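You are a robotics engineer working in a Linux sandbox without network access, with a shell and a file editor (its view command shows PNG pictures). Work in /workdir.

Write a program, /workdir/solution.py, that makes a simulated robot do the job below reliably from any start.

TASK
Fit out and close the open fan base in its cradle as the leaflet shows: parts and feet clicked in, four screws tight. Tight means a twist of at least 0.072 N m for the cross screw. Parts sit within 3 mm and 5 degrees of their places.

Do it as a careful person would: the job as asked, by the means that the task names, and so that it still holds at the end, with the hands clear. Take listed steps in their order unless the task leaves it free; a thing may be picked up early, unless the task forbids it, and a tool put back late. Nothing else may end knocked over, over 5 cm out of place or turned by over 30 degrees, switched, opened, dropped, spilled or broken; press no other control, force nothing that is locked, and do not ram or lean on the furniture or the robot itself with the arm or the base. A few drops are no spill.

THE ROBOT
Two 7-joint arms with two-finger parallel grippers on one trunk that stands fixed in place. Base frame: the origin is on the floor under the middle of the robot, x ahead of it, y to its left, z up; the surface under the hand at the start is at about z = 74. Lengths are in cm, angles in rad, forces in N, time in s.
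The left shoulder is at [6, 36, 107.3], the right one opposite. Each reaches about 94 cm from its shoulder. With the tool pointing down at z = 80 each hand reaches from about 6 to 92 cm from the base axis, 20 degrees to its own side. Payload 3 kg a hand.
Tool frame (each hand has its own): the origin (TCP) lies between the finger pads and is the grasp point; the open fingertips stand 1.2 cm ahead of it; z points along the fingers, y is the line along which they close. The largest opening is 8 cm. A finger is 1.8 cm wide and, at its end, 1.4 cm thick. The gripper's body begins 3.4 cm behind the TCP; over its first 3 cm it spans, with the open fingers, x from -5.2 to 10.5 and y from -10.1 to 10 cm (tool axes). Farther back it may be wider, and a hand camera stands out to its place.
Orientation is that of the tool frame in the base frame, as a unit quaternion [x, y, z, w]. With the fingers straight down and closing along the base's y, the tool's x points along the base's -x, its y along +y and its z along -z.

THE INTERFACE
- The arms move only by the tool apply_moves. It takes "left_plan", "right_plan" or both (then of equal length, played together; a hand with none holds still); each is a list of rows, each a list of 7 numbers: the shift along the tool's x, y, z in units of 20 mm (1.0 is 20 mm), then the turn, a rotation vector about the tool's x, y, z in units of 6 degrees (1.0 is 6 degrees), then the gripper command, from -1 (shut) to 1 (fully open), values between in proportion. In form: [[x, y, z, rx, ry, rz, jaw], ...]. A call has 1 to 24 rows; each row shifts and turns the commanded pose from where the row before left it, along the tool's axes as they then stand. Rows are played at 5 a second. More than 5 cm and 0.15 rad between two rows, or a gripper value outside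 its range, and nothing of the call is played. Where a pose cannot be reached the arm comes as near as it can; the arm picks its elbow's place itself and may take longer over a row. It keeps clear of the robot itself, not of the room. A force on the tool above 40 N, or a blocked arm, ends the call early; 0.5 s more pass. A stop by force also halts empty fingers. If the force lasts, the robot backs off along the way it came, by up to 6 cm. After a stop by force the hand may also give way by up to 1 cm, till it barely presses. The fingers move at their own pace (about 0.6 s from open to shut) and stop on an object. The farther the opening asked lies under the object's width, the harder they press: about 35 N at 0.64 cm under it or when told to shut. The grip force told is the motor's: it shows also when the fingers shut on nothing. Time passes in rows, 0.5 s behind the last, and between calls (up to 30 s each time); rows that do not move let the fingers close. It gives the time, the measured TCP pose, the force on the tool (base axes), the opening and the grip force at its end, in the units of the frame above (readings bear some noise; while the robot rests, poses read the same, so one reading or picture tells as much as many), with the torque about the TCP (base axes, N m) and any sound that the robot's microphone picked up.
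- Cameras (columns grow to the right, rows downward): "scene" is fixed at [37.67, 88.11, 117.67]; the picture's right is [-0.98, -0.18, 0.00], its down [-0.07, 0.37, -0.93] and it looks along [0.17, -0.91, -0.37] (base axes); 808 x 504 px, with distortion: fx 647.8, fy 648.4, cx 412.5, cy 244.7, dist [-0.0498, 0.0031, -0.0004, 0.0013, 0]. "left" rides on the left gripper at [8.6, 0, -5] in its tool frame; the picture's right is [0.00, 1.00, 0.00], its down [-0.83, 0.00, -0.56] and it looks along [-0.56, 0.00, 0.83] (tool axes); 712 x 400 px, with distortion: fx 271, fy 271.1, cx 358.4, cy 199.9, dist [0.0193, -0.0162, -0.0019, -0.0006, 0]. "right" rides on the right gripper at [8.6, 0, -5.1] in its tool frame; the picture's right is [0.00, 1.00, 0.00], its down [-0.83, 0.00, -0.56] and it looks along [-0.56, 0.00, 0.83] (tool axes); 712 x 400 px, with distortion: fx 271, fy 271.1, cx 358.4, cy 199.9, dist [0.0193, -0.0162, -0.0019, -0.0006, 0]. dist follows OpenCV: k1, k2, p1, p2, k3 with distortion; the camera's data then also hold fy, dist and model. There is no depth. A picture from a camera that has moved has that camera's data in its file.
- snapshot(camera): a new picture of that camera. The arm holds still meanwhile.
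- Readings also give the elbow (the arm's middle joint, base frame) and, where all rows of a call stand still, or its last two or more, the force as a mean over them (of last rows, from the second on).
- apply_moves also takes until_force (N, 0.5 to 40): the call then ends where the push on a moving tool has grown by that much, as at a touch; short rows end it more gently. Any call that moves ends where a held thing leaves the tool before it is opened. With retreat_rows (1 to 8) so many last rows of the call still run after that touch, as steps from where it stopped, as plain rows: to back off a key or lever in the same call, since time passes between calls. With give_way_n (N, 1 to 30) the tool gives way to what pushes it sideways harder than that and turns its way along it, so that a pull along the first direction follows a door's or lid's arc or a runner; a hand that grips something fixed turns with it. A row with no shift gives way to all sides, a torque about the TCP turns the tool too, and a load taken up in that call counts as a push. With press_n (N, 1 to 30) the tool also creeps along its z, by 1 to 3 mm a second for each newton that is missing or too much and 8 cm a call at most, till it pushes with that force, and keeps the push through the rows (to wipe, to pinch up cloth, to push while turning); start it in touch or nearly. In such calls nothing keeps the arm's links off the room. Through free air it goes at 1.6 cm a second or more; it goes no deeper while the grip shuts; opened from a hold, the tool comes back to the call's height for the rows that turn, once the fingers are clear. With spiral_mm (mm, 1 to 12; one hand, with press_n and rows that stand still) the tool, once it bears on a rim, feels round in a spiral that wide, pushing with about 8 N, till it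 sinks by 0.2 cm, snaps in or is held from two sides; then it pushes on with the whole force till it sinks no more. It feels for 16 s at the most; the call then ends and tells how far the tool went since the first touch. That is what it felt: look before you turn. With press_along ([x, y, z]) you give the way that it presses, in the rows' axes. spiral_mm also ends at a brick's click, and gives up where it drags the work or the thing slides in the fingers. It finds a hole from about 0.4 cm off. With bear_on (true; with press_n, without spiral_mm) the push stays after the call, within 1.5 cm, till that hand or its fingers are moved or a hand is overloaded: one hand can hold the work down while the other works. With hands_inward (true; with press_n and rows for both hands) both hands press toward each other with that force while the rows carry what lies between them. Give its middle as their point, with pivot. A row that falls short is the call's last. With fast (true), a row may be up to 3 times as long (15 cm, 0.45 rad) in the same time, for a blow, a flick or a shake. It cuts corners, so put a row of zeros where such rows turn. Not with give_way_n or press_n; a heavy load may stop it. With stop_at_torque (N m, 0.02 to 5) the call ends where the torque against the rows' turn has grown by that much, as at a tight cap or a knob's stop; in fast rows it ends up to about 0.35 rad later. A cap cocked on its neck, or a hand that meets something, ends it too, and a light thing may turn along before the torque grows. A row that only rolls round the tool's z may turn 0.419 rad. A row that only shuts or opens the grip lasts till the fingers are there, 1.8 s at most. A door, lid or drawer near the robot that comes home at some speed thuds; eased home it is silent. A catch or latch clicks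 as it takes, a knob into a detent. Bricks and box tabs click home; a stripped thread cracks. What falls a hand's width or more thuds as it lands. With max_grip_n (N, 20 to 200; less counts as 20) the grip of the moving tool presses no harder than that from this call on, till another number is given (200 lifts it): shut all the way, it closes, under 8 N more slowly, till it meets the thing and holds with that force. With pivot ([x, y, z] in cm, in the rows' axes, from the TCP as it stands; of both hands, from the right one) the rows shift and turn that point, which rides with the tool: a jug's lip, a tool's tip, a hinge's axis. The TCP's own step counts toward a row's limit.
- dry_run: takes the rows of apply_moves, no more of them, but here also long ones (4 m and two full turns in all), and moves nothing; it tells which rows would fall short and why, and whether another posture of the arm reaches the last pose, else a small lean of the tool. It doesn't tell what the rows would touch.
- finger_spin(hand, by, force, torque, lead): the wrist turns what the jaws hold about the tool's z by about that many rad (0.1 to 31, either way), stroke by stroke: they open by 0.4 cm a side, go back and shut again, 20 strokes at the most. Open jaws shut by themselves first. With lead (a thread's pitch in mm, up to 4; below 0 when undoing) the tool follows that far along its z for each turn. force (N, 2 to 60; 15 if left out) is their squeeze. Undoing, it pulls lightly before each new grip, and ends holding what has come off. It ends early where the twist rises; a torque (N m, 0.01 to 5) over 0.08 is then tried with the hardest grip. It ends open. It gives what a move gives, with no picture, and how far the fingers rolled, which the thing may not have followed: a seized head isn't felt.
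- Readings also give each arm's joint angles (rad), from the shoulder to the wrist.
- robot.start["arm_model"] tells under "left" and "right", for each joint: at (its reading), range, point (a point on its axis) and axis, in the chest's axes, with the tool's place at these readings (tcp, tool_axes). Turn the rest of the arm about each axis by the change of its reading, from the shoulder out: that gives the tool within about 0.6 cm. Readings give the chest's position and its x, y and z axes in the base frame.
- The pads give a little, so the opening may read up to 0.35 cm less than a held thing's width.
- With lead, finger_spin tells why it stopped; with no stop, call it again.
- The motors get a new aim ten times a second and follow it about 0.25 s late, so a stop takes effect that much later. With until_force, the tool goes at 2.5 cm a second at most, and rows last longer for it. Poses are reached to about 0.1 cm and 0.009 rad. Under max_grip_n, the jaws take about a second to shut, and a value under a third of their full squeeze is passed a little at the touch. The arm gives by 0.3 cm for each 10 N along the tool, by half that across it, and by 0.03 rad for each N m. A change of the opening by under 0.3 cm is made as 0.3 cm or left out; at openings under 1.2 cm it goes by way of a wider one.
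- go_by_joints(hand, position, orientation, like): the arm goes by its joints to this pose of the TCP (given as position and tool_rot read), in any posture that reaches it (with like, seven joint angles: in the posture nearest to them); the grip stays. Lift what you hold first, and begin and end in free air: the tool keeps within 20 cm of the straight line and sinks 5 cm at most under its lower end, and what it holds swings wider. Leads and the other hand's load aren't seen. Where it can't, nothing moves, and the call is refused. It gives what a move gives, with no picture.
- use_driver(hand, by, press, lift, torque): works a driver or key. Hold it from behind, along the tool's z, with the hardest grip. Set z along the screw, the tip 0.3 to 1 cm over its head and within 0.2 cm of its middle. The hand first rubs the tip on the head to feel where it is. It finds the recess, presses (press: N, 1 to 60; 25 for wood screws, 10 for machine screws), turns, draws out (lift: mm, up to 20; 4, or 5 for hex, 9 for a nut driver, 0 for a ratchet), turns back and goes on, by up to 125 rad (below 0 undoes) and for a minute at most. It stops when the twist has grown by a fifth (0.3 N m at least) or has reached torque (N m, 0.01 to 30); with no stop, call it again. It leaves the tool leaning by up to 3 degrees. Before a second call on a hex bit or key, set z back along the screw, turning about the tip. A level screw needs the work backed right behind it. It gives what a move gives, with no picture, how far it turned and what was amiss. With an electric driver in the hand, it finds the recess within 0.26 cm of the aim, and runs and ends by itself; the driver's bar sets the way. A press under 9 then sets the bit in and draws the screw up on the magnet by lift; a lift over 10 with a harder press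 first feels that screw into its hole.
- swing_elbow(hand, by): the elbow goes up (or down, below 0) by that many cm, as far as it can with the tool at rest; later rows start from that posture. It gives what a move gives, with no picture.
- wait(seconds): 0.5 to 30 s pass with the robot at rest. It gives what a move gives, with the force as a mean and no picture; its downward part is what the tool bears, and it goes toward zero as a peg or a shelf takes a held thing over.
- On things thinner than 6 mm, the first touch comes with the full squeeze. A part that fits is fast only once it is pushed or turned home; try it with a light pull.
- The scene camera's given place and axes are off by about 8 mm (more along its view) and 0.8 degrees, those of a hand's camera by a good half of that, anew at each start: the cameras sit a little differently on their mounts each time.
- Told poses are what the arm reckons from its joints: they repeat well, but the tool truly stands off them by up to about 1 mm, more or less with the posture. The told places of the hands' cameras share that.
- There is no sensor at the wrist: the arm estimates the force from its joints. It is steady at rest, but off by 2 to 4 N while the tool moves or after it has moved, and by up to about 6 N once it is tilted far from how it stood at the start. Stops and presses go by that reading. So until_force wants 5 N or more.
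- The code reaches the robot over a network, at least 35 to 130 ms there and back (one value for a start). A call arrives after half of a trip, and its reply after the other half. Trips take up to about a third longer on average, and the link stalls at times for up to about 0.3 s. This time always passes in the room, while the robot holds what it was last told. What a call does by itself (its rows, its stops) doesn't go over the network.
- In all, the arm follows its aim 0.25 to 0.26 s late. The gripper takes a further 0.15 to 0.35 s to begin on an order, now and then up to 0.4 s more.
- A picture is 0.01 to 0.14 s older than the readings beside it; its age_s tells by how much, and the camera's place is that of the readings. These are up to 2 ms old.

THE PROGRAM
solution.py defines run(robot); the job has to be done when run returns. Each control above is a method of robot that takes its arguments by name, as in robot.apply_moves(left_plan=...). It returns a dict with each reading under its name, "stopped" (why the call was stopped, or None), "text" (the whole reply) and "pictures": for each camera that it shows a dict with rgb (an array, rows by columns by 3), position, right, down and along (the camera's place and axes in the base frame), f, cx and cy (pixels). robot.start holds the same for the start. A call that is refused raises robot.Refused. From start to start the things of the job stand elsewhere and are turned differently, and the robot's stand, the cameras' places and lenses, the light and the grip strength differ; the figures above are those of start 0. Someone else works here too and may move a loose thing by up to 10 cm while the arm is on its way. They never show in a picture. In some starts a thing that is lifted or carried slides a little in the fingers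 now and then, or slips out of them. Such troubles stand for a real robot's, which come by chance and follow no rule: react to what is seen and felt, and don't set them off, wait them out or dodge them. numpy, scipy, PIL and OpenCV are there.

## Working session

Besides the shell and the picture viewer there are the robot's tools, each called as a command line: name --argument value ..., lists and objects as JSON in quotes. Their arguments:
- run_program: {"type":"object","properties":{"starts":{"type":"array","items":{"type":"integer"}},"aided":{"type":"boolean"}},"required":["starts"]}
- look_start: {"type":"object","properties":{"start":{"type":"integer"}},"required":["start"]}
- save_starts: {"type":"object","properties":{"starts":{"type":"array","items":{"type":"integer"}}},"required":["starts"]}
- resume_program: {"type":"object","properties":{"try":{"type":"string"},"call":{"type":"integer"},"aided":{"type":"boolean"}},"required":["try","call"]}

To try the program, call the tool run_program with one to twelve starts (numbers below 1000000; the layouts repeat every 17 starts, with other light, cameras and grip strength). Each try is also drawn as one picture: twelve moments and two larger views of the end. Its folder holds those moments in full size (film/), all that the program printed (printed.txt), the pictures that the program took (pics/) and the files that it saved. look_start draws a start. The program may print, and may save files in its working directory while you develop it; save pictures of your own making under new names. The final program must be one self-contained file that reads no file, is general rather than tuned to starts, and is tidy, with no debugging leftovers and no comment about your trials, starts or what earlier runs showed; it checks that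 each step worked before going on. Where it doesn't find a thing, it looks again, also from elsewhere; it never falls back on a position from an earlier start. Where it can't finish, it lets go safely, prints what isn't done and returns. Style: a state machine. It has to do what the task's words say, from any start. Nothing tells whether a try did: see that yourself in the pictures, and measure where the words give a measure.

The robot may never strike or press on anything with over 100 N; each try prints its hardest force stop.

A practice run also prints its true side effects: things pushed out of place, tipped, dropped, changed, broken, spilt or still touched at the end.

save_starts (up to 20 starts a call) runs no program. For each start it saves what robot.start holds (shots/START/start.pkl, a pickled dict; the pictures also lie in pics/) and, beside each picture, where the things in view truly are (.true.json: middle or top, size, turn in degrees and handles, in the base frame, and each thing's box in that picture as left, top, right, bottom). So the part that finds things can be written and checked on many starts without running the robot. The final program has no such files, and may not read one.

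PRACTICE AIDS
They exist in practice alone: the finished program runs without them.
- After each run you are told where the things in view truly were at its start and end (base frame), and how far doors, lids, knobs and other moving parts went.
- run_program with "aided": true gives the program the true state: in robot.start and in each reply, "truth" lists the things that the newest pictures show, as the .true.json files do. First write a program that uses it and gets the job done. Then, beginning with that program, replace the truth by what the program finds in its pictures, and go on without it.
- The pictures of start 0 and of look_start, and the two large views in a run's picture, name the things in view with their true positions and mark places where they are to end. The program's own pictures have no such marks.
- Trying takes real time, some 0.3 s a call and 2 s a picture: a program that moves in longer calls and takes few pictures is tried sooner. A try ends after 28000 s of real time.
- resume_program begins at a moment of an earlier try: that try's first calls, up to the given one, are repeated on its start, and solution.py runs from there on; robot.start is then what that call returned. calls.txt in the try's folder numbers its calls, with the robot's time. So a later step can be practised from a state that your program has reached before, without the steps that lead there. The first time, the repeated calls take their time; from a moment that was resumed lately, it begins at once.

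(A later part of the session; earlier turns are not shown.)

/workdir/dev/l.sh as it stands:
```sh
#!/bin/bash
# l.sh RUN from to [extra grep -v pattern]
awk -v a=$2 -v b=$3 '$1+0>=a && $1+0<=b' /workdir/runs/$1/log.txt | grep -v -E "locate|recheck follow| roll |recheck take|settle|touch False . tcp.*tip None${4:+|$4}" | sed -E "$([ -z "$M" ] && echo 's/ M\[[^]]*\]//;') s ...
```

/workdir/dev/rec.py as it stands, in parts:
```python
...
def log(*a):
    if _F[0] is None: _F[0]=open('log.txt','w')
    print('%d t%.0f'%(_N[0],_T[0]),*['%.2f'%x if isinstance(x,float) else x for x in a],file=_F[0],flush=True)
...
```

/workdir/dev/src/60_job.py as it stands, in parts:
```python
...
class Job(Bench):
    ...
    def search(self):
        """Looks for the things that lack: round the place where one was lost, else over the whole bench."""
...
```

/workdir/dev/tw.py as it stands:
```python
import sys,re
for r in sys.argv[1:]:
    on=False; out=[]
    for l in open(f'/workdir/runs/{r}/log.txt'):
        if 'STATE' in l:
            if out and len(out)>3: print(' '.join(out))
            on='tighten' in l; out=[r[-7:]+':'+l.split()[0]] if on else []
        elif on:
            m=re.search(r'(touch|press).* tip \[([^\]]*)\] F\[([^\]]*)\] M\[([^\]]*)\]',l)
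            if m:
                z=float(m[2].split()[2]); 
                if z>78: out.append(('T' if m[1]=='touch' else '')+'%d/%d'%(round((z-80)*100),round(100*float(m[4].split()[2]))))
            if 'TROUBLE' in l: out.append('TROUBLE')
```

run_program --starts '[51,53,55,56,58,71]'

```text
start 51: the program ran to its end; ended at 1328 s after 807 calls; force stops 0; side effects: none; picture: runs/033_start51/film.png
truly, at the start (base frame, cm): hanger plate middle [77.2, 11.0, 74.6], turned -88.0 degrees; run capacitor middle [66.2, 35.2, 74.9], turned 99.0 degrees; speed switch middle [40.8, 10.6, 75.0], turned -137.0 degrees; terminal block middle [46.1, 19.6, 74.9], turned 15.0 degrees; cross screw middle [45.8, -16.2, 74.8], turned -137.0 degrees; cross screw middle [78.0, 11.7, 76.1], turned -107.0 degrees; cross screw middle [44.9, -8.1, 74.8], turned 162.0 degrees; cross screw middle [45.2, 8.5, 74.8], turned -24.0 degrees; rubber foot middle [76.3, 8.2, 75.1], turned 172.0 degrees; rubber foot middle [77.6, -5.3, 75.0], turned 141.0 degrees; rubber foot middle [73.2, -1.6, 75.0], turned 88.0 degrees; red screwdriver middle [57.7, -23.3, 75.5], turned -18.0 degrees; shaft spacer middle [64.5, -31.5, 74.6], turned -90.0 degrees; black bush cover middle [71.0, -31.5, 75.0], turned 90.0 degrees; sleeve bush middle [58.5, -31.5, 74.7], turned -90.0 degrees; open fan base middle [59.0, 11.0, 77.5], turned -90.0 degrees
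truly, at the end (base frame, cm): hanger plate middle [59.0, 11.1, 80.3], turned -92.0 degrees; cross screw middle [56.7, 1.8, 79.4], turned 149.0 degrees; cross screw middle [61.7, 21.1, 79.4], turned -175.0 degrees; cross screw middle [56.7, 21.3, 79.4], turned 98.0 degrees; cross screw middle [60.7, 1.6, 79.4], turned -149.0 degrees; rubber foot middle [55.2, 5.7, 80.3], turned 109.0 degrees; rubber foot middle [62.4, 5.5, 80.3], turned -166.0 degrees; rubber foot middle [59.2, 19.4, 80.3], turned 89.0 degrees; studded end shield middle [55.0, -42.0, 78.1], turned -84.0 degrees; felt ring middle [52.5, -31.5, 74.7], turned -90.0 degrees; front end shield middle [55.0, -72.0, 75.5], turned -98.0 degrees; sleeve bush middle [58.5, -31.5, 74.7], turned -90.0 degrees; wound stator middle [67.5, -42.0, 75.9], turned -95.0 degrees
Done: parts, plate and feet are in and the screws are tight.
END 11 ['tight', 'tight', 'tight', 'tight'] t 1327

start 53: the program ran to its end; ended at 1528 s after 907 calls; force stops 0; side effects: none; picture: runs/033_start53/film.png
truly, at the start (base frame, cm): hanger plate middle [81.3, -12.6, 74.6], turned -92.0 degrees; run capacitor middle [64.3, 16.6, 74.9], turned -148.0 degrees; speed switch middle [73.8, 12.8, 75.0], turned 49.0 degrees; terminal block middle [60.6, 10.4, 74.9], turned 172.0 degrees; cross screw middle [76.4, -32.9, 74.8], turned -115.0 degrees; cross screw middle [72.3, 2.4, 76.0], turned -77.0 degrees; cross screw middle [50.5, -33.6, 74.8], turned -147.0 degrees; cross screw middle [83.0, -17.5, 74.9], turned 166.0 degrees; rubber foot middle [51.1, -28.9, 75.0], turned -49.0 degrees; rubber foot middle [51.6, -4.5, 75.0], turned -175.0 degrees; rubber foot middle [83.7, -28.3, 75.0], turned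 -76.0 degrees; solder tube middle [66.0, 32.4, 87.2], turned -90.0 degrees; fuse tube middle [66.0, 39.2, 86.2], turned -90.0 degrees; open fan base middle [64.0, -9.0, 77.5], turned -90.0 degrees; round capacitor middle [66.0, 46.0, 86.9], turned -90.0 degrees; felt ring middle [57.5, -51.5, 74.7], turned -90.0 degrees
truly, at the end (base frame, cm): hanger plate middle [64.1, -8.8, 80.3], turned -91.0 degrees; run capacitor middle [64.1, -3.6, 77.9], turned -91.0 degrees; speed switch middle [64.0, -9.2, 78.1], turned 90.0 degrees; terminal block middle [64.0, -14.8, 78.0], turned 89.0 degrees; cross screw middle [61.9, -18.2, 79.4], turned -84.0 degrees; cross screw middle [66.7, 1.2, 79.4], turned -123.0 degrees; cross screw middle [65.9, -18.3, 79.4], turned 119.0 degrees; cross screw middle [61.7, 1.3, 79.4], turned 118.0 degrees; rubber foot middle [67.6, -14.3, 80.3], turned -34.0 degrees; rubber foot middle [60.4, -14.2, 80.3], turned 132.0 degrees; rubber foot middle [64.2, -0.5, 80.3], turned -55.0 degrees; checked towel middle [46.1, 59.5, 83.6], its own corners [[32.1, 41.6, 83.6], [60.0, 41.8, 83.6], [59.4, 77.2, 83.6], [32.4, 77.3, 83.6]], 99% lying open; round capacitor middle [66.0, 46.0, 86.9], turned -90.0 degrees; fuse tube middle [66.0, 39.2, 86.2], turned -90.0 degrees; felt ring middle [57.5, -51.5, 74.7], turned -90.0 degrees; solder tube middle [66.0, 32.4, 87.2], turned -90.0 degrees
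fit_plate: the plate slipped from the fingers
fit_foot: the foot slipped from the fingers
Done: parts, plate and feet are in and the screws are tight.
END 11 ['tight', 'tight', 'tight', 'tight'] t 1527

start 55: the program ran to its end; ended at 1525 s after 911 calls; force stops 0; side effects: none; picture: runs/033_start55/film.png
truly, at the start (base frame, cm): hanger plate middle [77.2, 1.0, 74.6], turned -88.0 degrees; run capacitor middle [41.6, -8.4, 74.9], turned 157.0 degrees; speed switch middle [42.1, 19.4, 75.0], turned 78.0 degrees; terminal block middle [54.7, 26.2, 74.9], turned -119.0 degrees; cross screw middle [43.7, -1.6, 74.8], turned -76.0 degrees; cross screw middle [78.1, -15.8, 74.8], turned -125.0 degrees; cross screw middle [60.5, -14.0, 74.3], turned 10.0 degrees; cross screw middle [78.2, 3.5, 74.9], turned -76.0 degrees; rubber foot middle [54.3, -15.2, 75.2], turned 134.0 degrees; rubber foot middle [46.6, -8.1, 74.9], turned -164.0 degrees; rubber foot middle [69.9, -16.2, 75.0], turned -104.0 degrees; solder tube middle [61.0, 42.4, 87.2], turned -90.0 degrees; open fan base middle [59.0, 1.0, 77.5], turned -90.0 degrees; felt ring middle [52.5, -41.5, 74.7], turned -90.0 degrees; sleeve bush middle [58.5, -41.5, 74.7], turned -90.0 degrees; fuse tube middle [61.0, 49.2, 86.2], turned -90.0 degrees
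truly, at the end (base frame, cm): hanger plate middle [59.0, 1.2, 80.3], turned -92.0 degrees; cross screw middle [60.7, -8.4, 79.4], turned -130.0 degrees; cross screw middle [61.8, 11.1, 79.4], turned 178.0 degrees; cross screw middle [56.7, -8.2, 79.4], turned -43.0 degrees; cross screw middle [56.8, 11.3, 79.4], turned -114.0 degrees; rubber foot middle [55.2, -4.2, 80.3], turned 108.0 degrees; rubber foot middle [59.3, 9.5, 80.3], turned 13.0 degrees; rubber foot middle [62.4, -4.5, 80.3], turned -92.0 degrees; checked towel middle [41.1, 69.5, 83.6], its own corners [[27.1, 51.6, 83.6], [55.0, 51.8, 83.6], [54.4, 87.2, 83.6], [27.4, 87.3, 83.6]], 99% lying open; fuse tube middle [61.0, 49.2, 86.2], turned -90.0 degrees; solder tube middle [61.0, 42.4, 87.2], turned -90.0 degrees; round capacitor middle [61.0, 56.0, 86.9], turned -90.0 degrees; oil bottle middle [61.0, 62.8, 89.0], turned -90.0 degrees; studded end shield middle [55.0, -52.0, 78.1], turned -84.0 degrees; copper wire reel middle [61.0, 69.1, 86.0], turned -90.0 degrees; felt ring middle [52.5, -41.5, 74.7], turned -90.0 degrees
Done: parts, plate and feet are in and the screws are tight.
END 11 ['tight', 'tight', 'tight', 'tight'] t 1523

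start 56: the program ran to its end; ended at 1431 s after 886 calls; force stops 0; side effects: none; picture: runs/033_start56/film.png
truly, at the start (base frame, cm): hanger plate middle [76.8, -8.3, 74.6], turned -92.0 degrees; run capacitor middle [62.1, 16.6, 74.9], turned 33.0 degrees; speed switch middle [78.0, 16.7, 75.0], turned -148.0 degrees; terminal block middle [58.8, 9.2, 74.9], turned 33.0 degrees; cross screw middle [44.7, -25.1, 74.8], turned -79.0 degrees; cross screw middle [79.7, -8.5, 74.9], turned -109.0 degrees; cross screw middle [48.2, -14.7, 74.8], turned -127.0 degrees; cross screw middle [70.4, -24.0, 74.8], turned -48.0 degrees; rubber foot middle [44.5, -6.6, 75.0], turned 71.0 degrees; rubber foot middle [47.7, -28.9, 75.0], turned -126.0 degrees; rubber foot middle [76.8, -16.6, 75.1], turned 58.0 degrees; solder tube middle [61.0, 32.4, 87.2], turned -90.0 degrees; fuse tube middle [61.0, 39.2, 86.2], turned -90.0 degrees; open fan base middle [59.0, -9.0, 77.5], turned -90.0 degrees; round capacitor middle [61.0, 46.0, 86.9], turned -90.0 degrees; red screwdriver middle [66.7, -42.4, 75.5], turned -23.0 degrees
truly, at the end (base frame, cm): hanger plate middle [59.1, -8.9, 80.3], turned -91.0 degrees; cross screw middle [60.9, -18.3, 79.4], turned 174.0 degrees; cross screw middle [56.9, -18.2, 79.4], turned -82.0 degrees; cross screw middle [56.7, 1.3, 79.4], turned -162.0 degrees; cross screw middle [61.7, 1.2, 79.4], turned -86.0 degrees; rubber foot middle [55.4, -14.4, 80.3], turned 42.0 degrees; rubber foot middle [62.6, -14.4, 80.3], turned -140.0 degrees; rubber foot middle [59.1, -0.6, 80.3], turned 11.0 degrees; checked towel middle [41.1, 59.5, 83.6], its own corners [[27.0, 41.7, 83.6], [55.0, 41.8, 83.6], [54.3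, 77.2, 83.6], [27.4, 77.4, 83.6]], 99% lying open; oil bottle middle [61.0, 52.8, 89.0], turned -90.0 degrees; round capacitor middle [61.0, 46.0, 86.9], turned -90.0 degrees; copper wire reel middle [61.0, 59.1, 86.0], turned -90.0 degrees; felt ring middle [52.5, -51.5, 74.7], turned -90.0 degrees; tape roll middle [61.0, 65.9, 84.4], turned -90.0 degrees; studded end shield middle [55.0, -62.0, 78.1], turned -84.0 degrees; sleeve bush middle [58.5, -51.5, 74.7], turned -90.0 degrees
fit_foot: the foot has moved
fit_foot: the foot is not where it was
Done: parts, plate and feet are in and the screws are tight.
END 11 ['tight', 'tight', 'tight', 'tight'] t 1430

start 58: the program ran to its end; ended at 1276 s after 784 calls; force stops 0; side effects: none; picture: runs/033_start58/film.png
truly, at the start (base frame, cm): hanger plate middle [77.2, 1.0, 74.6], turned -88.0 degrees; run capacitor middle [75.5, 26.7, 74.9], turned 119.0 degrees; speed switch middle [43.4, 2.4, 75.0], turned -6.0 degrees; terminal block middle [63.8, 24.7, 74.9], turned 146.0 degrees; cross screw middle [43.0, 10.3, 74.8], turned -16.0 degrees; cross screw middle [71.5, 1.4, 74.9], turned -121.0 degrees; cross screw middle [65.8, -14.6, 74.8], turned -70.0 degrees; cross screw middle [73.8, 4.6, 74.9], turned -105.0 degrees; rubber foot middle [43.4, -11.2, 75.0], turned -78.0 degrees; rubber foot middle [77.3, -19.5, 75.0], turned -82.0 degrees; rubber foot middle [72.7, -6.9, 75.1], turned -107.0 degrees; solder tube middle [61.0, 42.4, 87.2], turned -90.0 degrees; open fan base middle [59.0, 1.0, 77.5], turned -90.0 degrees; red screwdriver middle [71.7, -29.2, 75.5], turned 1.0 degrees; fuse tube middle [61.0, 49.2, 86.2], turned -90.0 degrees; sleeve bush middle [58.5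, -41.5, 74.7], turned -90.0 degrees
truly, at the end (base frame, cm): hanger plate middle [58.9, 0.8, 80.3], turned -92.0 degrees; run capacitor middle [59.0, 6.1, 77.9], turned -92.0 degrees; speed switch middle [58.9, 0.4, 78.1], turned -92.0 degrees; terminal block middle [58.8, -5.2, 78.0], turned 88.0 degrees; cross screw middle [60.7, -8.6, 79.4], turned -129.0 degrees; cross screw middle [56.7, 11.0, 79.4], turned -167.0 degrees; cross screw middle [56.7, -8.5, 79.4], turned -151.0 degrees; cross screw middle [61.7, 10.9, 79.4], turned -169.0 degrees; rubber foot middle [62.4, -4.8, 80.3], turned -64.0 degrees; rubber foot middle [59.2, 9.1, 80.3], turned -86.0 degrees; rubber foot middle [55.2, -4.6, 80.3], turned -139.0 degrees; checked towel middle [41.1, 69.5, 83.6], its own corners [[27.1, 51.6, 83.6], [55.0, 51.8, 83.6], [54.4, 87.2, 83.6], [27.4, 87.3, 83.6]], 99% lying open; fuse tube middle [61.0, 49.2, 86.2], turned -90.0 degrees; solder tube middle [61.0, 42.4, 87.2], turned -90.0 degrees; round capacitor middle [61.0, 56.0, 86.9], turned -90.0 degrees; oil bottle middle [61.0, 62.8, 89.0], turned -90.0 degrees
Done: parts, plate and feet are in and the screws are tight.
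END 11 ['tight', 'tight', 'tight', 'tight'] t 1275

start 71: the program ran to its end; ended at 1406 s after 860 calls; force stops 0; side effects: none; picture: runs/033_start71/film.png
truly, at the start (base frame, cm): hanger plate middle [77.2, 1.0, 74.6], turned -88.0 degrees; run capacitor middle [49.4, 23.2, 74.9], turned -66.0 degrees; speed switch middle [43.5, 14.4, 75.0], turned -166.0 degrees; terminal block middle [60.3, 19.3, 74.9], turned 118.0 degrees; cross screw middle [73.2, 3.4, 74.9], turned -87.0 degrees; cross screw middle [72.6, -11.8, 74.8], turned -178.0 degrees; cross screw middle [45.4, -2.3, 74.8], turned 74.0 degrees; cross screw middle [75.3, 11.4, 74.9], turned -91.0 degrees; rubber foot middle [59.6, -14.7, 74.9], turned 0.0 degrees; rubber foot middle [69.1, -14.3, 74.9], turned 93.0 degrees; rubber foot middle [48.5, -13.6, 75.0], turned -135.0 degrees; solder tube middle [61.0, 42.4, 87.2], turned -90.0 degrees; fuse tube middle [61.0, 49.2, 86.2], turned -90.0 degrees; red screwdriver middle [66.6, -28.9, 75.5], turned 31.0 degrees; round capacitor middle [61.0, 56.0, 86.9], turned -90.0 degrees; sleeve bush middle [58.5, -41.5, 74.7], turned -90.0 degrees
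truly, at the end (base frame, cm): hanger plate middle [59.0, 1.1, 80.3], turned -92.0 degrees; cross screw middle [56.8, 11.3, 79.4], turned -137.0 degrees; cross screw middle [56.8, -8.2, 79.4], turned 113.0 degrees; cross screw middle [60.8, -8.3, 79.4], turned -27.0 degrees; cross screw middle [61.8, 11.2, 79.4], turned -163.0 degrees; rubber foot middle [55.2, -4.3, 80.3], turned 21.0 degrees; rubber foot middle [59.2, 9.4, 80.3], turned -8.0 degrees; rubber foot middle [62.4, -4.5, 80.3], turned -133.0 degrees; solder tube middle [61.0, 42.4, 87.2], turned -90.0 degrees; studded end shield middle [55.0, -52.0, 78.1], turned -84.0 degrees; felt ring middle [52.5, -41.5, 74.7], turned -90.0 degrees; sleeve bush middle [58.5, -41.5, 74.7], turned -90.0 degrees; shaft spacer middle [64.5, -41.5, 74.6], turned -90.0 degrees; wound stator middle [67.5, -52.0, 75.9], turned -95.0 degrees
Done: parts, plate and feet are in and the screws are tight.
END 11 ['tight', 'tight', 'tight', 'tight'] t 1405
```

```bash
cd /workdir/dev; python tw.py 033_start51 033_start53 033_start55 033_start56 033_start58 033_start71 | cut -c1-260; ls ../runs/033_start51
```

```text
start51:576 T29/-18 28/-10 28/-8 27/-13 27/-10 28/-8 28/-8 29/-7 26/-10 26/-1 26/-15 26/-10 17/-11 17/-13 17/-12 16/-5 18/7 15/-3 17/9 18/-1 18/17 16/24 16/25 16/31 18/-10
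start51:608 T67/-7 66/-5 64/-8 63/-4 53/-15 53/-12 51/-16 52/-10 50/-2 50/8 50/6 50/13 50/9 47/5 49/17 47/29 49/24 46/19 46/-31
start51:634 T61/2 57/-12 53/-5 52/-28 50/-19 48/-20 49/-7 48/-3 49/-17 46/-45 45/-12 46/-22 43/-20 36/-17 36/-15 36/-16 35/-19 34/7 34/-6 33/-6 33/-2 33/9 32/15 33/30 32/35 31/-20
start51:667 T12/-13 11/-16 11/-16 9/13 10/12 9/-8 11/15 8/17 8/13 10/15 10/16 9/28 7/43 8/3
start53:614 T34/7 33/6 34/-6 35/1 33/6 33/-3 33/-2 23/3 23/2 24/31 22/12 23/11 25/31 25/36 25/-2
start53:637 T36/24 35/14 37/12 35/0 30/0 25/6 25/10 25/7 25/18 25/38 26/27 26/1
start53:656 T36/20 36/13 35/10 27/-25 24/3 26/20 26/16 26/27 26/32 26/-9
start53:670 T38/29 37/3 38/6 40/4 38/1 40/7 39/17 39/4 36/7 28/9 29/4 29/12 29/19 29/21 28/39 28/10
start55:659 T42/17 39/16 42/16 36/-1 35/-2 30/1 30/8 32/35 32/42 29/4
start55:674 T31/24 31/-4 30/3 30/11 30/12 28/14 20/17 19/22 19/38 19/24
start55:691 T28/29 20/21 21/0 21/37 21/37 21/9
start55:702 T28/30 29/26 31/19 31/7 30/33 17/12 17/0 20/26 19/38 18/31 20/7
start56:608 T39/10 38/13 36/6 37/-2 37/-1 38/13 37/8 35/8 36/8 37/17 34/-3 26/7 27/10 25/27 27/30 27/29 27/16
start56:631 T45/17 44/4 41/16 42/-5 43/7 41/10 44/7 44/6 42/9 44/6 44/13 43/2 40/-5 35/12 32/21 32/28 32/25 32/7
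start56:656 T36/4 36/9 35/4 35/1 35/6 35/6 36/-7 37/8 37/8 35/0 37/-2 35/2 25/11 26/-9 27/15 27/19 24/24 25/31 25/2
start56:682 T42/2 42/-1 42/9 42/5 42/13 43/6 43/0 41/4 41/13 40/-4 40/6 32/17 32/18 32/28 32/31 32/9
start58:582 T34/-13 33/-14 32/-14 34/-26 34/-11 35/-11 35/-20 35/-1 35/-17 35/9 30/-23 24/13 24/28 24/6 26/13 24/29 24/27 24/27 24/-9
start58:608 T32/-2 31/-12 29/-4 29/19 29/17 29/9 30/11 32/29 31/35 29/0
start58:625 T40/4 41/-15 38/-10 40/-10 38/-10 40/-5 40/-15 41/-20 41/-2 41/11 37/-19 30/-17 31/4 31/15 30/10 30/24 31/19 31/37 29/-12
start58:651 T37/2 35/-21 35/-7 35/-7 33/0 26/0 24/-5 24/0 25/5 24/14 26/27 27/17 27/36 25/-7
start71:594 T25/-4 25/-7 25/-5 26/-8 23/-5 16/-11 16/-6 17/5 14/12 13/20 13/23 14/25 15/27 15/-13
start71:615 T16/-10 18/2 16/6 15/15 15/24 14/22 17/30 17/-12
start71:630 T25/-17 24/-21 23/-17 26/-12 25/-12 23/-13 23/-10 24/-14 15/-15 14/-19 18/13 13/9 14/5 14/10 14/13 14/31 15/38 16/-7
start71:655 T26/1 24/-4 26/-3 26/-15 25/-15 16/-10 16/-11 16/12 15/7 14/11 15/19 16/25 14/25 13/29 15/-12
calls.txt
film
film.png
log.txt
pics
printed.txt
solution.py
state0.pkl
state113.pkl
state147.pkl
state167.pkl
state195.pkl
state2.pkl
state228.pkl
state256.pkl
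state304.pkl
state332.pkl
state385.pkl
state414.pkl
state464.pkl
state49.pkl
state492.pkl
state545.pkl
state564.pkl
state576.pkl
state608.pkl
state634.pkl
state667.pkl
state688.pkl
state699.pkl
state713.pkl
state743.pkl
state774.pkl
state81.pkl
views.pkl
```

View /workdir/runs/033_start53/film.png

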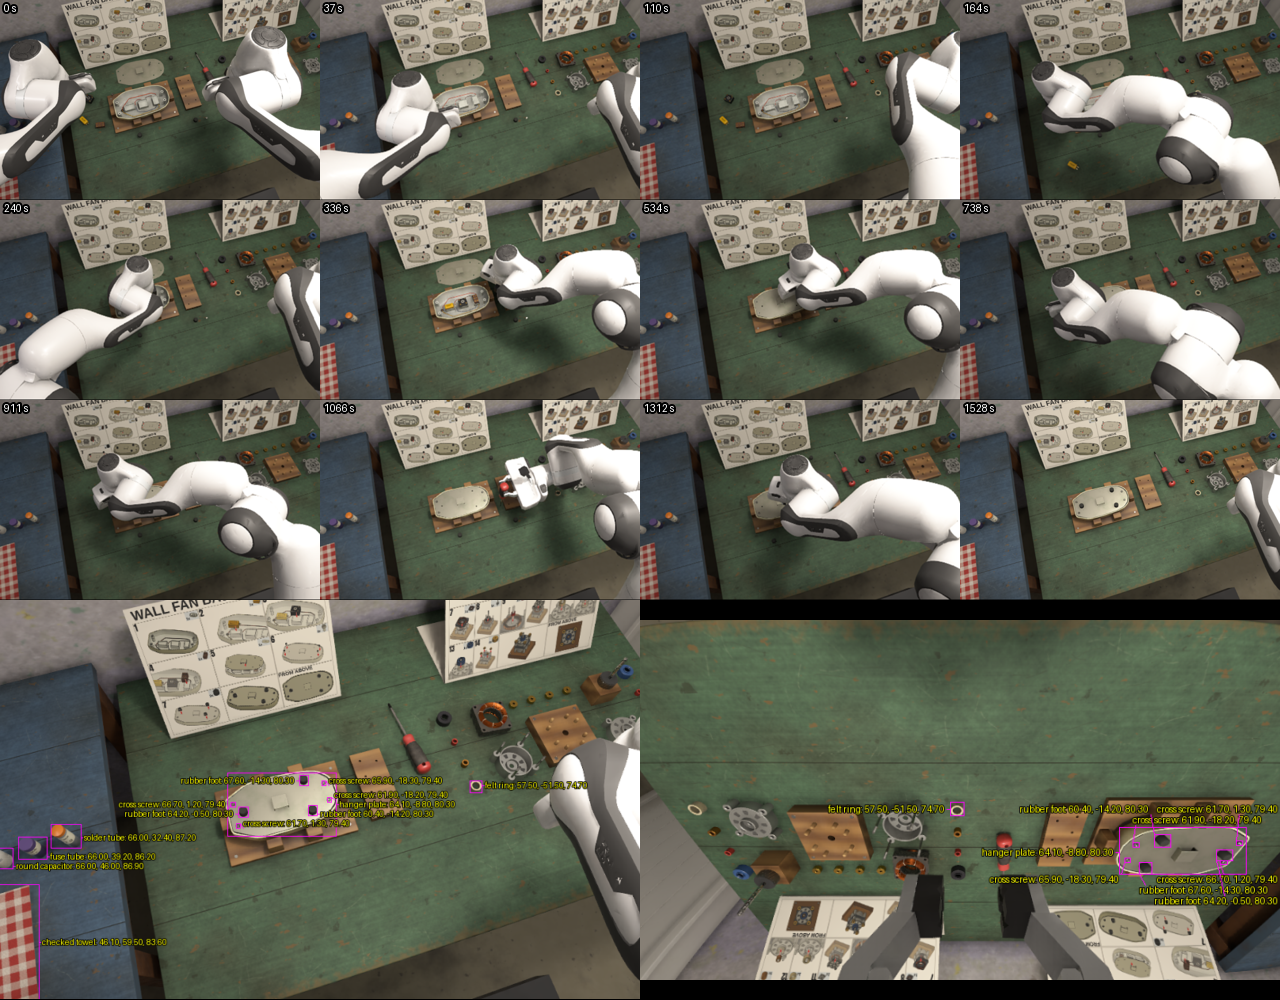

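```bash
cd /workdir/dev; cat tw.py; cat rec.py; ./l.sh 033_start55 684 716 | cut -c1-220
```

```text
import sys,re
for r in sys.argv[1:]:
    on=False; out=[]
    for l in open(f'/workdir/runs/{r}/log.txt'):
        if 'STATE' in l:
            if out and len(out)>3: print(' '.join(out))
            on='tighten' in l; out=[r[-7:]+':'+l.split()[0]] if on else []
        elif on:
            m=re.search(r'(touch|press).* tip \[([^\]]*)\] F\[([^\]]*)\] M\[([^\]]*)\]',l)
            if m:
                z=float(m[2].split()[2]); 
                if z>78: out.append(('T' if m[1]=='touch' else '')+'%d/%d'%(round((z-80)*100),round(100*float(m[4].split()[2]))))
            if 'TROUBLE' in l: out.append('TROUBLE')


# ---- dev recorder
import pickle as _pk, sys as _sys, time as _time, traceback as _tb
np.set_printoptions(precision=2,suppress=True,linewidth=200)
_LOG=[]; _F=[None]; _J=[None]; _N=[0]; _T=[0.]
def log(*a):
    if _F[0] is None: _F[0]=open('log.txt','w')
    print('%d t%.0f'%(_N[0],_T[0]),*['%.2f'%x if isinstance(x,float) else x for x in a],file=_F[0],flush=True)
def ps(p): return '%s r%s'%(p.p,Rotation.from_matrix(p.R).as_euler('ZYX',degrees=True).round(1))
def hs(p): return '%s z%s'%(p.p,np.degrees([np.arctan2(p.R[0,2],-p.R[2,2]),p.R[1,2]]).round(1))
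def wrapm(cls,name,after,before=None):
    f=cls[name] if isinstance(cls,dict) else getattr(cls,name)
    def g(*a,**k):
        if before: before(*a,**k)
        r=f(*a,**k)
        if after: after(r,*a,**k)
        return r
    g.__name__=name
    if isinstance(cls,dict): cls[name]=g
    else: setattr(cls,name,g)
def _shot(v,self):
    _N[0]+=1; v.n=_N[0]
    fr=_sys._getframe(2); names=[]
    while fr: names.append(fr.f_code.co_name); fr=fr.f_back
    J=_J[0]
    _LOG.append(dict(n=_N[0],side=self.side,tag=[n for n in names if n not in('g','<listcomp>','look')][:3],reply={k:x for k,x in self.reply.items() if k not in('pictures','text','arm_model','truth')},mount=np.r_[self.mount.p,Rotation.from_matrix(self.mount.R).as_rotvec()],skew=self.skew,told=v.told.p,jaw=self.jaw,
        load=self.load and (self.load.shape.name,self.load.pose.p,self.load.pose.R),base=J and J.base and (J.base.p,J.base.R),cradle=J and J.cradle and (J.cradle.p,J.cradle.R)))
    _pk.dump(_LOG,open('views.pkl','wb'))
wrapm(Arm,'shoot',_shot)
class _Robot:
    def __init__(s,r): s.r=r; s.start=dict(r.start); s.Refused=r.Refused; s.snapshot=r.snapshot
    def swing_elbow(s,**o):
        try: r=s.r.swing_elbow(**o)
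        except Exception as e: log('  elbow refused',e); raise
        _N[0]+=1; log('  elbow',r[o['hand']+'_elbow']); return r
    def apply_moves(s,**o):
        r=s.r.apply_moves(**o); _N[0]+=1; _T[0]=r['t']
        h=[l for l in r['text'].splitlines() if 'heard' in l or 'since the first' in l or 'out of reach' in l]
        if h or (r['stopped'] and ('until_force' not in o or 'left the' in r['stopped'])): log('  !',h,r['stopped'])
        return r
st=lambda a:'%s tcp %s tip %s F%s M%s w%.2f'%(a.side[0],a.tool.p,a.load and a.tip,a.read('force').round(1),a.read('moment'),a.width)
wrapm(Arm,'touch',lambda r,a,*x,**k:log('  touch',r,st(a)))
wrapm(Arm,'press',lambda r,a,*x,**k:log('  press',r,st(a)))
wrapm(Arm,'settle',lambda r,a,p,an:log('  settle',a.tool.p,'err',a.tool.p-p,np.round(an,1)))
wrapm(Arm,'roll',lambda r,a,t:t>0 and log('  roll',st(a)))
wrapm(Bench,'inspect',lambda r,b,t:log(' inspect',t.shape.name,r,ps(t.pose),'tilt %.0f'%t.pose.tilt))
wrapm(Bench,'track_base',lambda r,b,v:log(' base',[x.n for x in v],r,b.base.p[:2],'%.1f'%b.base.yaw))
wrapm(globals(),'plan_move',lambda m,*a,**k:log(' plan',_who(),m and '%s cost %.1f lean %s spin %d pick %s %s open %.1f hold %s -> %s %s tilt %.0f'%(m.pick.arm.side[0],m.cost,m.pick.lean,m.pick.spin,m.pick.pos,m.pick.angles.round(),m.pick.opening,m.pick.hold.p,m.spot.round(1),m.angles.round(),Pose(R=m.turn).tilt)))
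wrapm(Bench,'take',lambda r,b,t,p:log(' took',t.shape.name,p.arm.width,hs(p.arm.load.pose)))
wrapm(Bench,'offer',lambda r,b,a,m,*x,**k:log(' offer',m.p,'sunk',float(r)))
G_=globals()
wrapm(G_,'plan_swivel',lambda r,*a:log(' swivel',r,'to',a[-1]))
def _who(): return _sys._getframe(3).f_code.co_name
wrapm(G_,'identify',lambda r,s,v,*a,**k:log('  locate',[x.n for x in v],float(r.score)))
wrapm(G_,'follow_driver',lambda r,l,v:log('  driver',v.n,float(r.score),'lean %.1f -> %.1f'%(lean_of(l.pose),lean_of(r.pose)),'pads',r.pose.inv()(PADS),'roll %.1f'%np.degrees(r.pose.R[1,2])))
wrapm(G_,'recheck',lambda r,s,v,p,*a,**k:log('  recheck',_who(),[x.n for x in v],s.name,float(r.score),'d',r.pose.p-p.p,ps(r.pose)))
wrapm(G_,'follow_load',lambda r,l,v,*a,**k:log('  load',float(r.score),hs(l.pose),'->',hs(r.pose),'SLID' if np.linalg.norm(r.pose.p-l.pose.p)>.2 else ''))
wrapm(G_,'find_spot',lambda r,v,k,f,p,rad:_who() in('stick_in',) and log('  spot',v.n,k,None if r is None else r-f(p)))
wrapm(Survey,'find',lambda r,s,sh,n,*k:n and log(' found',sh.name,n,[(round(float(t.score),2),t.pose.p.round(1).tolist()) for t in r[:n+3]]))
_SH={s.name:s for s in STOCK}
class _P(_pk.Pickler):
    def persistent_id(s,o):
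        if isinstance(o,Shape): return ('s',o.name)
        if isinstance(o,Arm): return ('a',o.side)
        if isinstance(o,Pose): return ('p',o.p.tolist(),o.R.tolist())
        if isinstance(o,Thing): return ('t',id(o),dict(o.__dict__))
        if isinstance(o,Pick): return ('k',tuple(o))
        if isinstance(o,Move): return ('m',tuple(o))
def _state(J,state,*a):
    if a: return
    _J[0]=J; log('STATE',state.__name__,'cpu %.0f'%_time.process_time())
    d={k:v for k,v in J.__dict__.items() if k not in('arms','maps','failures','robot')}
    _P(open('state%d.pkl'%_N[0],'wb')).dump((d,[{k:v for k,v in a.__dict__.items() if k not in('robot','reply')} for a in J.arms]))
wrapm(Job,'attempt',None,_state)
wrapm(Job,'recover',None,lambda J,t:log('TROUBLE',t,[st(a) for a in J.arms if not a.parked]))
RESUME=MODE=None; SEED=0; CHANCE={'capacitor':.7,'switch':.7,'terminal block':.7,'plate':.7,'screw':.6,'screwdriver':1}
def run(robot):
    robot=_Robot(robot)
    try:
        if RESUME:
            s0=_pk.loads(__import__('base64').b64decode(RESUME[2])); robot.start={**s0,**{k:v for k,v in robot.start.items() if k!='pictures'}}
            import base64,io
            J=Job.__new__(Job); Bench.__init__(J,robot); J.failures=collections.Counter(); memo={}
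            class U(_pk.Unpickler):
                def persistent_load(s,i):
                    if i[0]=='t':
                        t=memo.setdefault(i[1],Thing.__new__(Thing)); t.__dict__.update(i[2]); return t
                    return _SH[i[1]] if i[0]=='s' else J.arms[i[1]=='right'] if i[0]=='a' else Pose(i[1],np.array(i[2])) if i[0]=='p' else (Pick if i[0]=='k' else Move)(*i[1])
            d,A=U(io.BytesIO(base64.b64decode(RESUME[1]))).load(); J.__dict__.update(d); _N[0]=RESUME[0]
            for a,x in zip(J.arms,A): a.__dict__.update(x)
        else: J=Job(robot)
        if MODE=='drop':
            rng=np.random.default_rng(int(1e4*robot.start['left_position'][0])+SEED); done=set()
            def doom(r,b,t,p):
                if t.shape is not FOOT and rng.random()<CHANCE[t.shape.name] and not(b.dropped and b.dropped[-1]==t.shape): p.arm.doomed=True; b.dropped.append(t.shape)
            wrapm(Bench,'take',doom); J.dropped=[]; play=Arm.play
            def dplay(a,rows,**o):
                if getattr(a,'doomed',0) and a.load and len(rows)>6:
                    a.doomed=False; k=int(rng.integers(1,len(rows)-3)); log(' DROP at row',k,'of',len(rows)); L=a.load; a.load=None
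                    play(a,rows[:k]+[r[:6]+[min(a.width+2,8)] for r in rows[k:k+3]]+[[0]*6+[min(a.width+2,8)]]); a.sync(); a.rise(2); a.grip(0.0); a.load=L
                    raise Slip('dropped '+L.shape.name)
                return play(a,rows,**o)
            Arm.play=dplay
            def run_down(s):
                s.screws[s.screws.index('loose')]='down'; s.dropped.append(None)
            def tighten(s):
                if abs(s.carrier.lean)>8: return s.swivel(s.carrier,0)
                s.screws=['tight']*4
            def fit_foot(s): s.fitted.append(Thing(FOOT,Pose()))
            Job.tighten=tighten; Job.run_down=run_down; Job.fit_foot=fit_foot; Job.lacking=lambda s,sh:max(0,STOCK[sh]-s.count(sh)-len(s.loose(sh))); G_['MOST_FAILURES']=3
        if MODE in('feet','onlyfeet'):
            for sh in list(POCKETS): del POCKETS[sh]
            J.screws=['down' if MODE=='feet' else 'tight']+['tight']*3
            def tighten(s):
                if abs(s.carrier.lean)>8: return s.swivel(s.carrier,0)
                s.screws=['tight']*4
            Job.tighten=tighten
        J.run(); log('END',[t.shape.name for t in J.fitted],J.screws); print('END',len(J.fitted),J.screws,'t %.0f'%_T[0])
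    except Exception: log(_tb.format_exc()); print(_tb.format_exc()[-600:])
684 press None r tcp [60.73 -8.22 97.87] tip [60.62 -8.33 80.3] F[-0.5 -0.3 5.8] w3.17
685 press None r tcp [60.78 -8.22 97.87] tip [60.63 -8.34 80.3] F[-1.8 2. 9.5] w3.17
686 press None r tcp [60.67 -8.3 97.85] tip [60.61 -8.31 80.28] F[-1.1 -0.5 8.] w3.17
687 press None r tcp [60.73 -8.32 97.77] tip [60.64 -8.34 80.2] F[0.6 -0.9 5.2] w3.17
688 press None r tcp [60.66 -8.28 97.76] tip [60.62 -8.37 80.19] F[-1.1 -1.9 10.9] w3.17
689 press None r tcp [60.69 -8.24 97.76] tip [60.64 -8.36 80.19] F[-0.2 -1.7 6.7] w3.17
690 press None r tcp [60.71 -8.27 97.76] tip [60.63 -8.35 80.19] F[-0.5 -2.4 5.8] w3.17
691 STATE tighten cpu 66
693 recheck tighten [693] bit 0.41 d [0.01 0.01 -0.] [-0.12 0.03 6.37] r[-88.1 0.2 -179.4]
693 base [693] 3 [58.96 1.16] -2.4
693 recheck find_head [693] screw head 0.63 d [0.04 -0.04 -0.] [61.92 11.13 79.42] r[-2.4 0. 0.]
696 touch True r tcp [62. 11.19 97.85] tip [61.9 11.12 80.28] F[-0.8 0.4 0.] w3.17
697 press None r tcp [61.86 11.27 97.77] tip [61.93 11.13 80.2] F[-0.6 -0.6 9.5] w3.17
698 press None r tcp [62.02 11.26 97.78] tip [61.95 11.16 80.21] F[-0.6 0.6 7.7] w3.17
699 press None r tcp [62.05 11.31 97.78] tip [61.93 11.16 80.21] F[0.1 0. 6.2] w3.17
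700 press None r tcp [62. 11.3 97.78] tip [61.94 11.09 80.21] F[0. 0.4 8.6] w3.17
701 press None r tcp [61.96 11.31 97.78] tip [61.92 11.15 80.21] F[-0.1 0.7 4.3] w3.17
702 STATE tighten cpu 67
704 recheck tighten [704] bit 0.43 d [0.01 0. 0.] [-0.13 0.02 6.38] r[-87.9 0.1 -179.4]
704 base [704] 3 [58.98 1.18] -2.5
704 recheck find_head [704] screw head 0.56 d [0.03 -0.04 -0.] [56.61 -8.17 79.42] r[-2.5 0. 0.]
709 touch True r tcp [56.74 -8.16 97.86] tip [56.62 -8.2 80.28] F[-0.5 -2. 2.1] w3.17
710 press None r tcp [56.74 -8.07 97.87] tip [56.65 -8.19 80.29] F[-1.7 -0.5 7.5] w3.17
711 press None r tcp [56.83 -8.08 97.89] tip [56.66 -8.21 80.31] F[-2.3 -1.9 13.4] w3.17
712 press None r tcp [56.8 -8.12 97.89] tip [56.67 -8.2 80.31] F[0.3 1.5 7.1] w3.17
713 press None r tcp [56.74 -8.17 97.88] tip [56.65 -8.2 80.3] F[0.1 -1.4 6.3] w3.17
714 press None r tcp [56.79 -8.15 97.75] tip [56.7 -8.2 80.17] F[0.6 -1. 5.9] w3.17
715 press None r tcp [56.83 -8.23 97.75] tip [56.66 -8.17 80.17] F[-1.2 -1. 9.2] w3.17
716 press None r tcp [56.91 -8.18 97.78] tip [56.67 -8.22 80.2] F[-3.6 -1.4 7.6] w3.17
```

```bash
cd /workdir/dev; cat > t45.py <<'E'
import re,glob,numpy as np
for d in sorted(glob.glob('/workdir/runs/03[123]*')):
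    st=None; T={'l':[],'r':[]}; P={'l':[],'r':[]}; TT=[]; Rv=[]; last=None; side=None; pre=[]; cur=[]
    for l in list(open(d+'/log.txt'))+['0 t STATE x']:
        if 'STATE' in l:
            if st=='tighten' and len(cur)>3:
                Rv.append(cur[-1][1]); z=np.array([c[0] for c in cur[:-1]]); pre+=[c[1] for c in cur[:-1] if c[0]>z[-1]+.07]
            st=l.split()[3]; cur=[]
        m=re.search(r'(touch|press) \S+ (.) tcp \[([^\]]*)\].* M\[([^\]]*)\]',l)
        if m:
            mz=float(m[4].split()[2]); z=float(m[3].split()[2])
            if st=='tighten':
                if z>96:
                    side=m[2]
                    if m[1]=='touch': TT.append(mz)
                    else: cur.append((z,mz))
            else: (T if m[1]=='touch' else P)[m[2]].append(mz)
    if side:
        f=lambda a:'%+.2f±%.2f(%d)'%(np.mean(a),np.std(a,ddof=1),len(a)) if len(a)>1 else '-'
        print(d[-11:],side,'other touches',f(T[side]),'other presses',f(P[side]),'| driver touch',f(TT),'pre',f(pre),'rev',f(Rv))
E
python t45.py
```

```text
031_start34 l other touches +0.05±0.12(41) other presses +0.03±0.07(6) | driver touch -0.03±0.06(4) pre -0.07±0.09(26) rev -0.06±0.05(4)
031_start38 r other touches -0.04±0.15(52) other presses -0.07±0.10(8) | driver touch -0.05±0.05(4) pre -0.04±0.10(32) rev -0.09±0.11(4)
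031_start39 r other touches +0.12±0.07(33) other presses - | driver touch +0.13±0.07(4) pre +0.04±0.10(8) rev -0.04±0.05(3)
031_start45 l other touches +0.10±0.10(53) other presses +0.10±0.12(16) | driver touch +0.15±0.01(2) pre +0.09±0.11(23) rev +0.04±0.04(2)
031_start50 r other touches -0.13±0.10(33) other presses -0.13±0.07(4) | driver touch -0.12±0.10(4) pre -0.16±0.08(23) rev -0.10±0.15(4)
032_start52 r other touches +0.12±0.08(35) other presses +0.11±0.01(2) | driver touch +0.14±0.05(4) pre +0.09±0.06(20) rev +0.04±0.04(4)
032_start60 r other touches +0.19±0.07(50) other presses +0.21±0.04(10) | driver touch +0.22±0.13(4) pre +0.06±0.12(14) rev +0.02±0.06(4)
032_start62 l other touches -0.02±0.08(49) other presses +0.00±0.06(8) | driver touch -0.04±0.04(5) pre -0.08±0.06(45) rev -0.15±0.14(5)
032_start66 r other touches +0.03±0.08(43) other presses +0.05±0.08(10) | driver touch +0.06±0.08(4) pre +0.02±0.09(25) rev +0.05±0.07(4)
032_start67 r other touches -0.03±0.06(27) other presses -0.03±0.11(4) | driver touch -0.01±0.04(4) pre -0.13±0.06(27) rev -0.14±0.08(4)
033_start51 l other touches -0.05±0.10(34) other presses -0.03±0.10(4) | driver touch -0.09±0.09(4) pre -0.13±0.09(26) rev -0.15±0.14(4)
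033_start53 r other touches +0.21±0.09(51) other presses +0.21±0.05(8) | driver touch +0.20±0.09(4) pre +0.05±0.06(19) rev +0.00±0.08(4)
033_start55 r other touches +0.26±0.11(28) other presses +0.21±0.12(6) | driver touch +0.25±0.06(4) pre +0.14±0.10(11) rev +0.11±0.09(4)
033_start56 r other touches +0.13±0.05(40) other presses +0.15±0.05(4) | driver touch +0.08±0.07(4) pre +0.05±0.06(43) rev +0.08±0.06(4)
033_start58 r other touches -0.01±0.06(42) other presses -0.05±0.05(6) | driver touch -0.02±0.08(4) pre -0.10±0.10(19) rev -0.07±0.05(4)
033_start71 r other touches -0.04±0.09(29) other presses +0.01±0.09(10) | driver touch -0.08±0.08(4) pre -0.11±0.05(15) rev -0.11±0.03(4)
```

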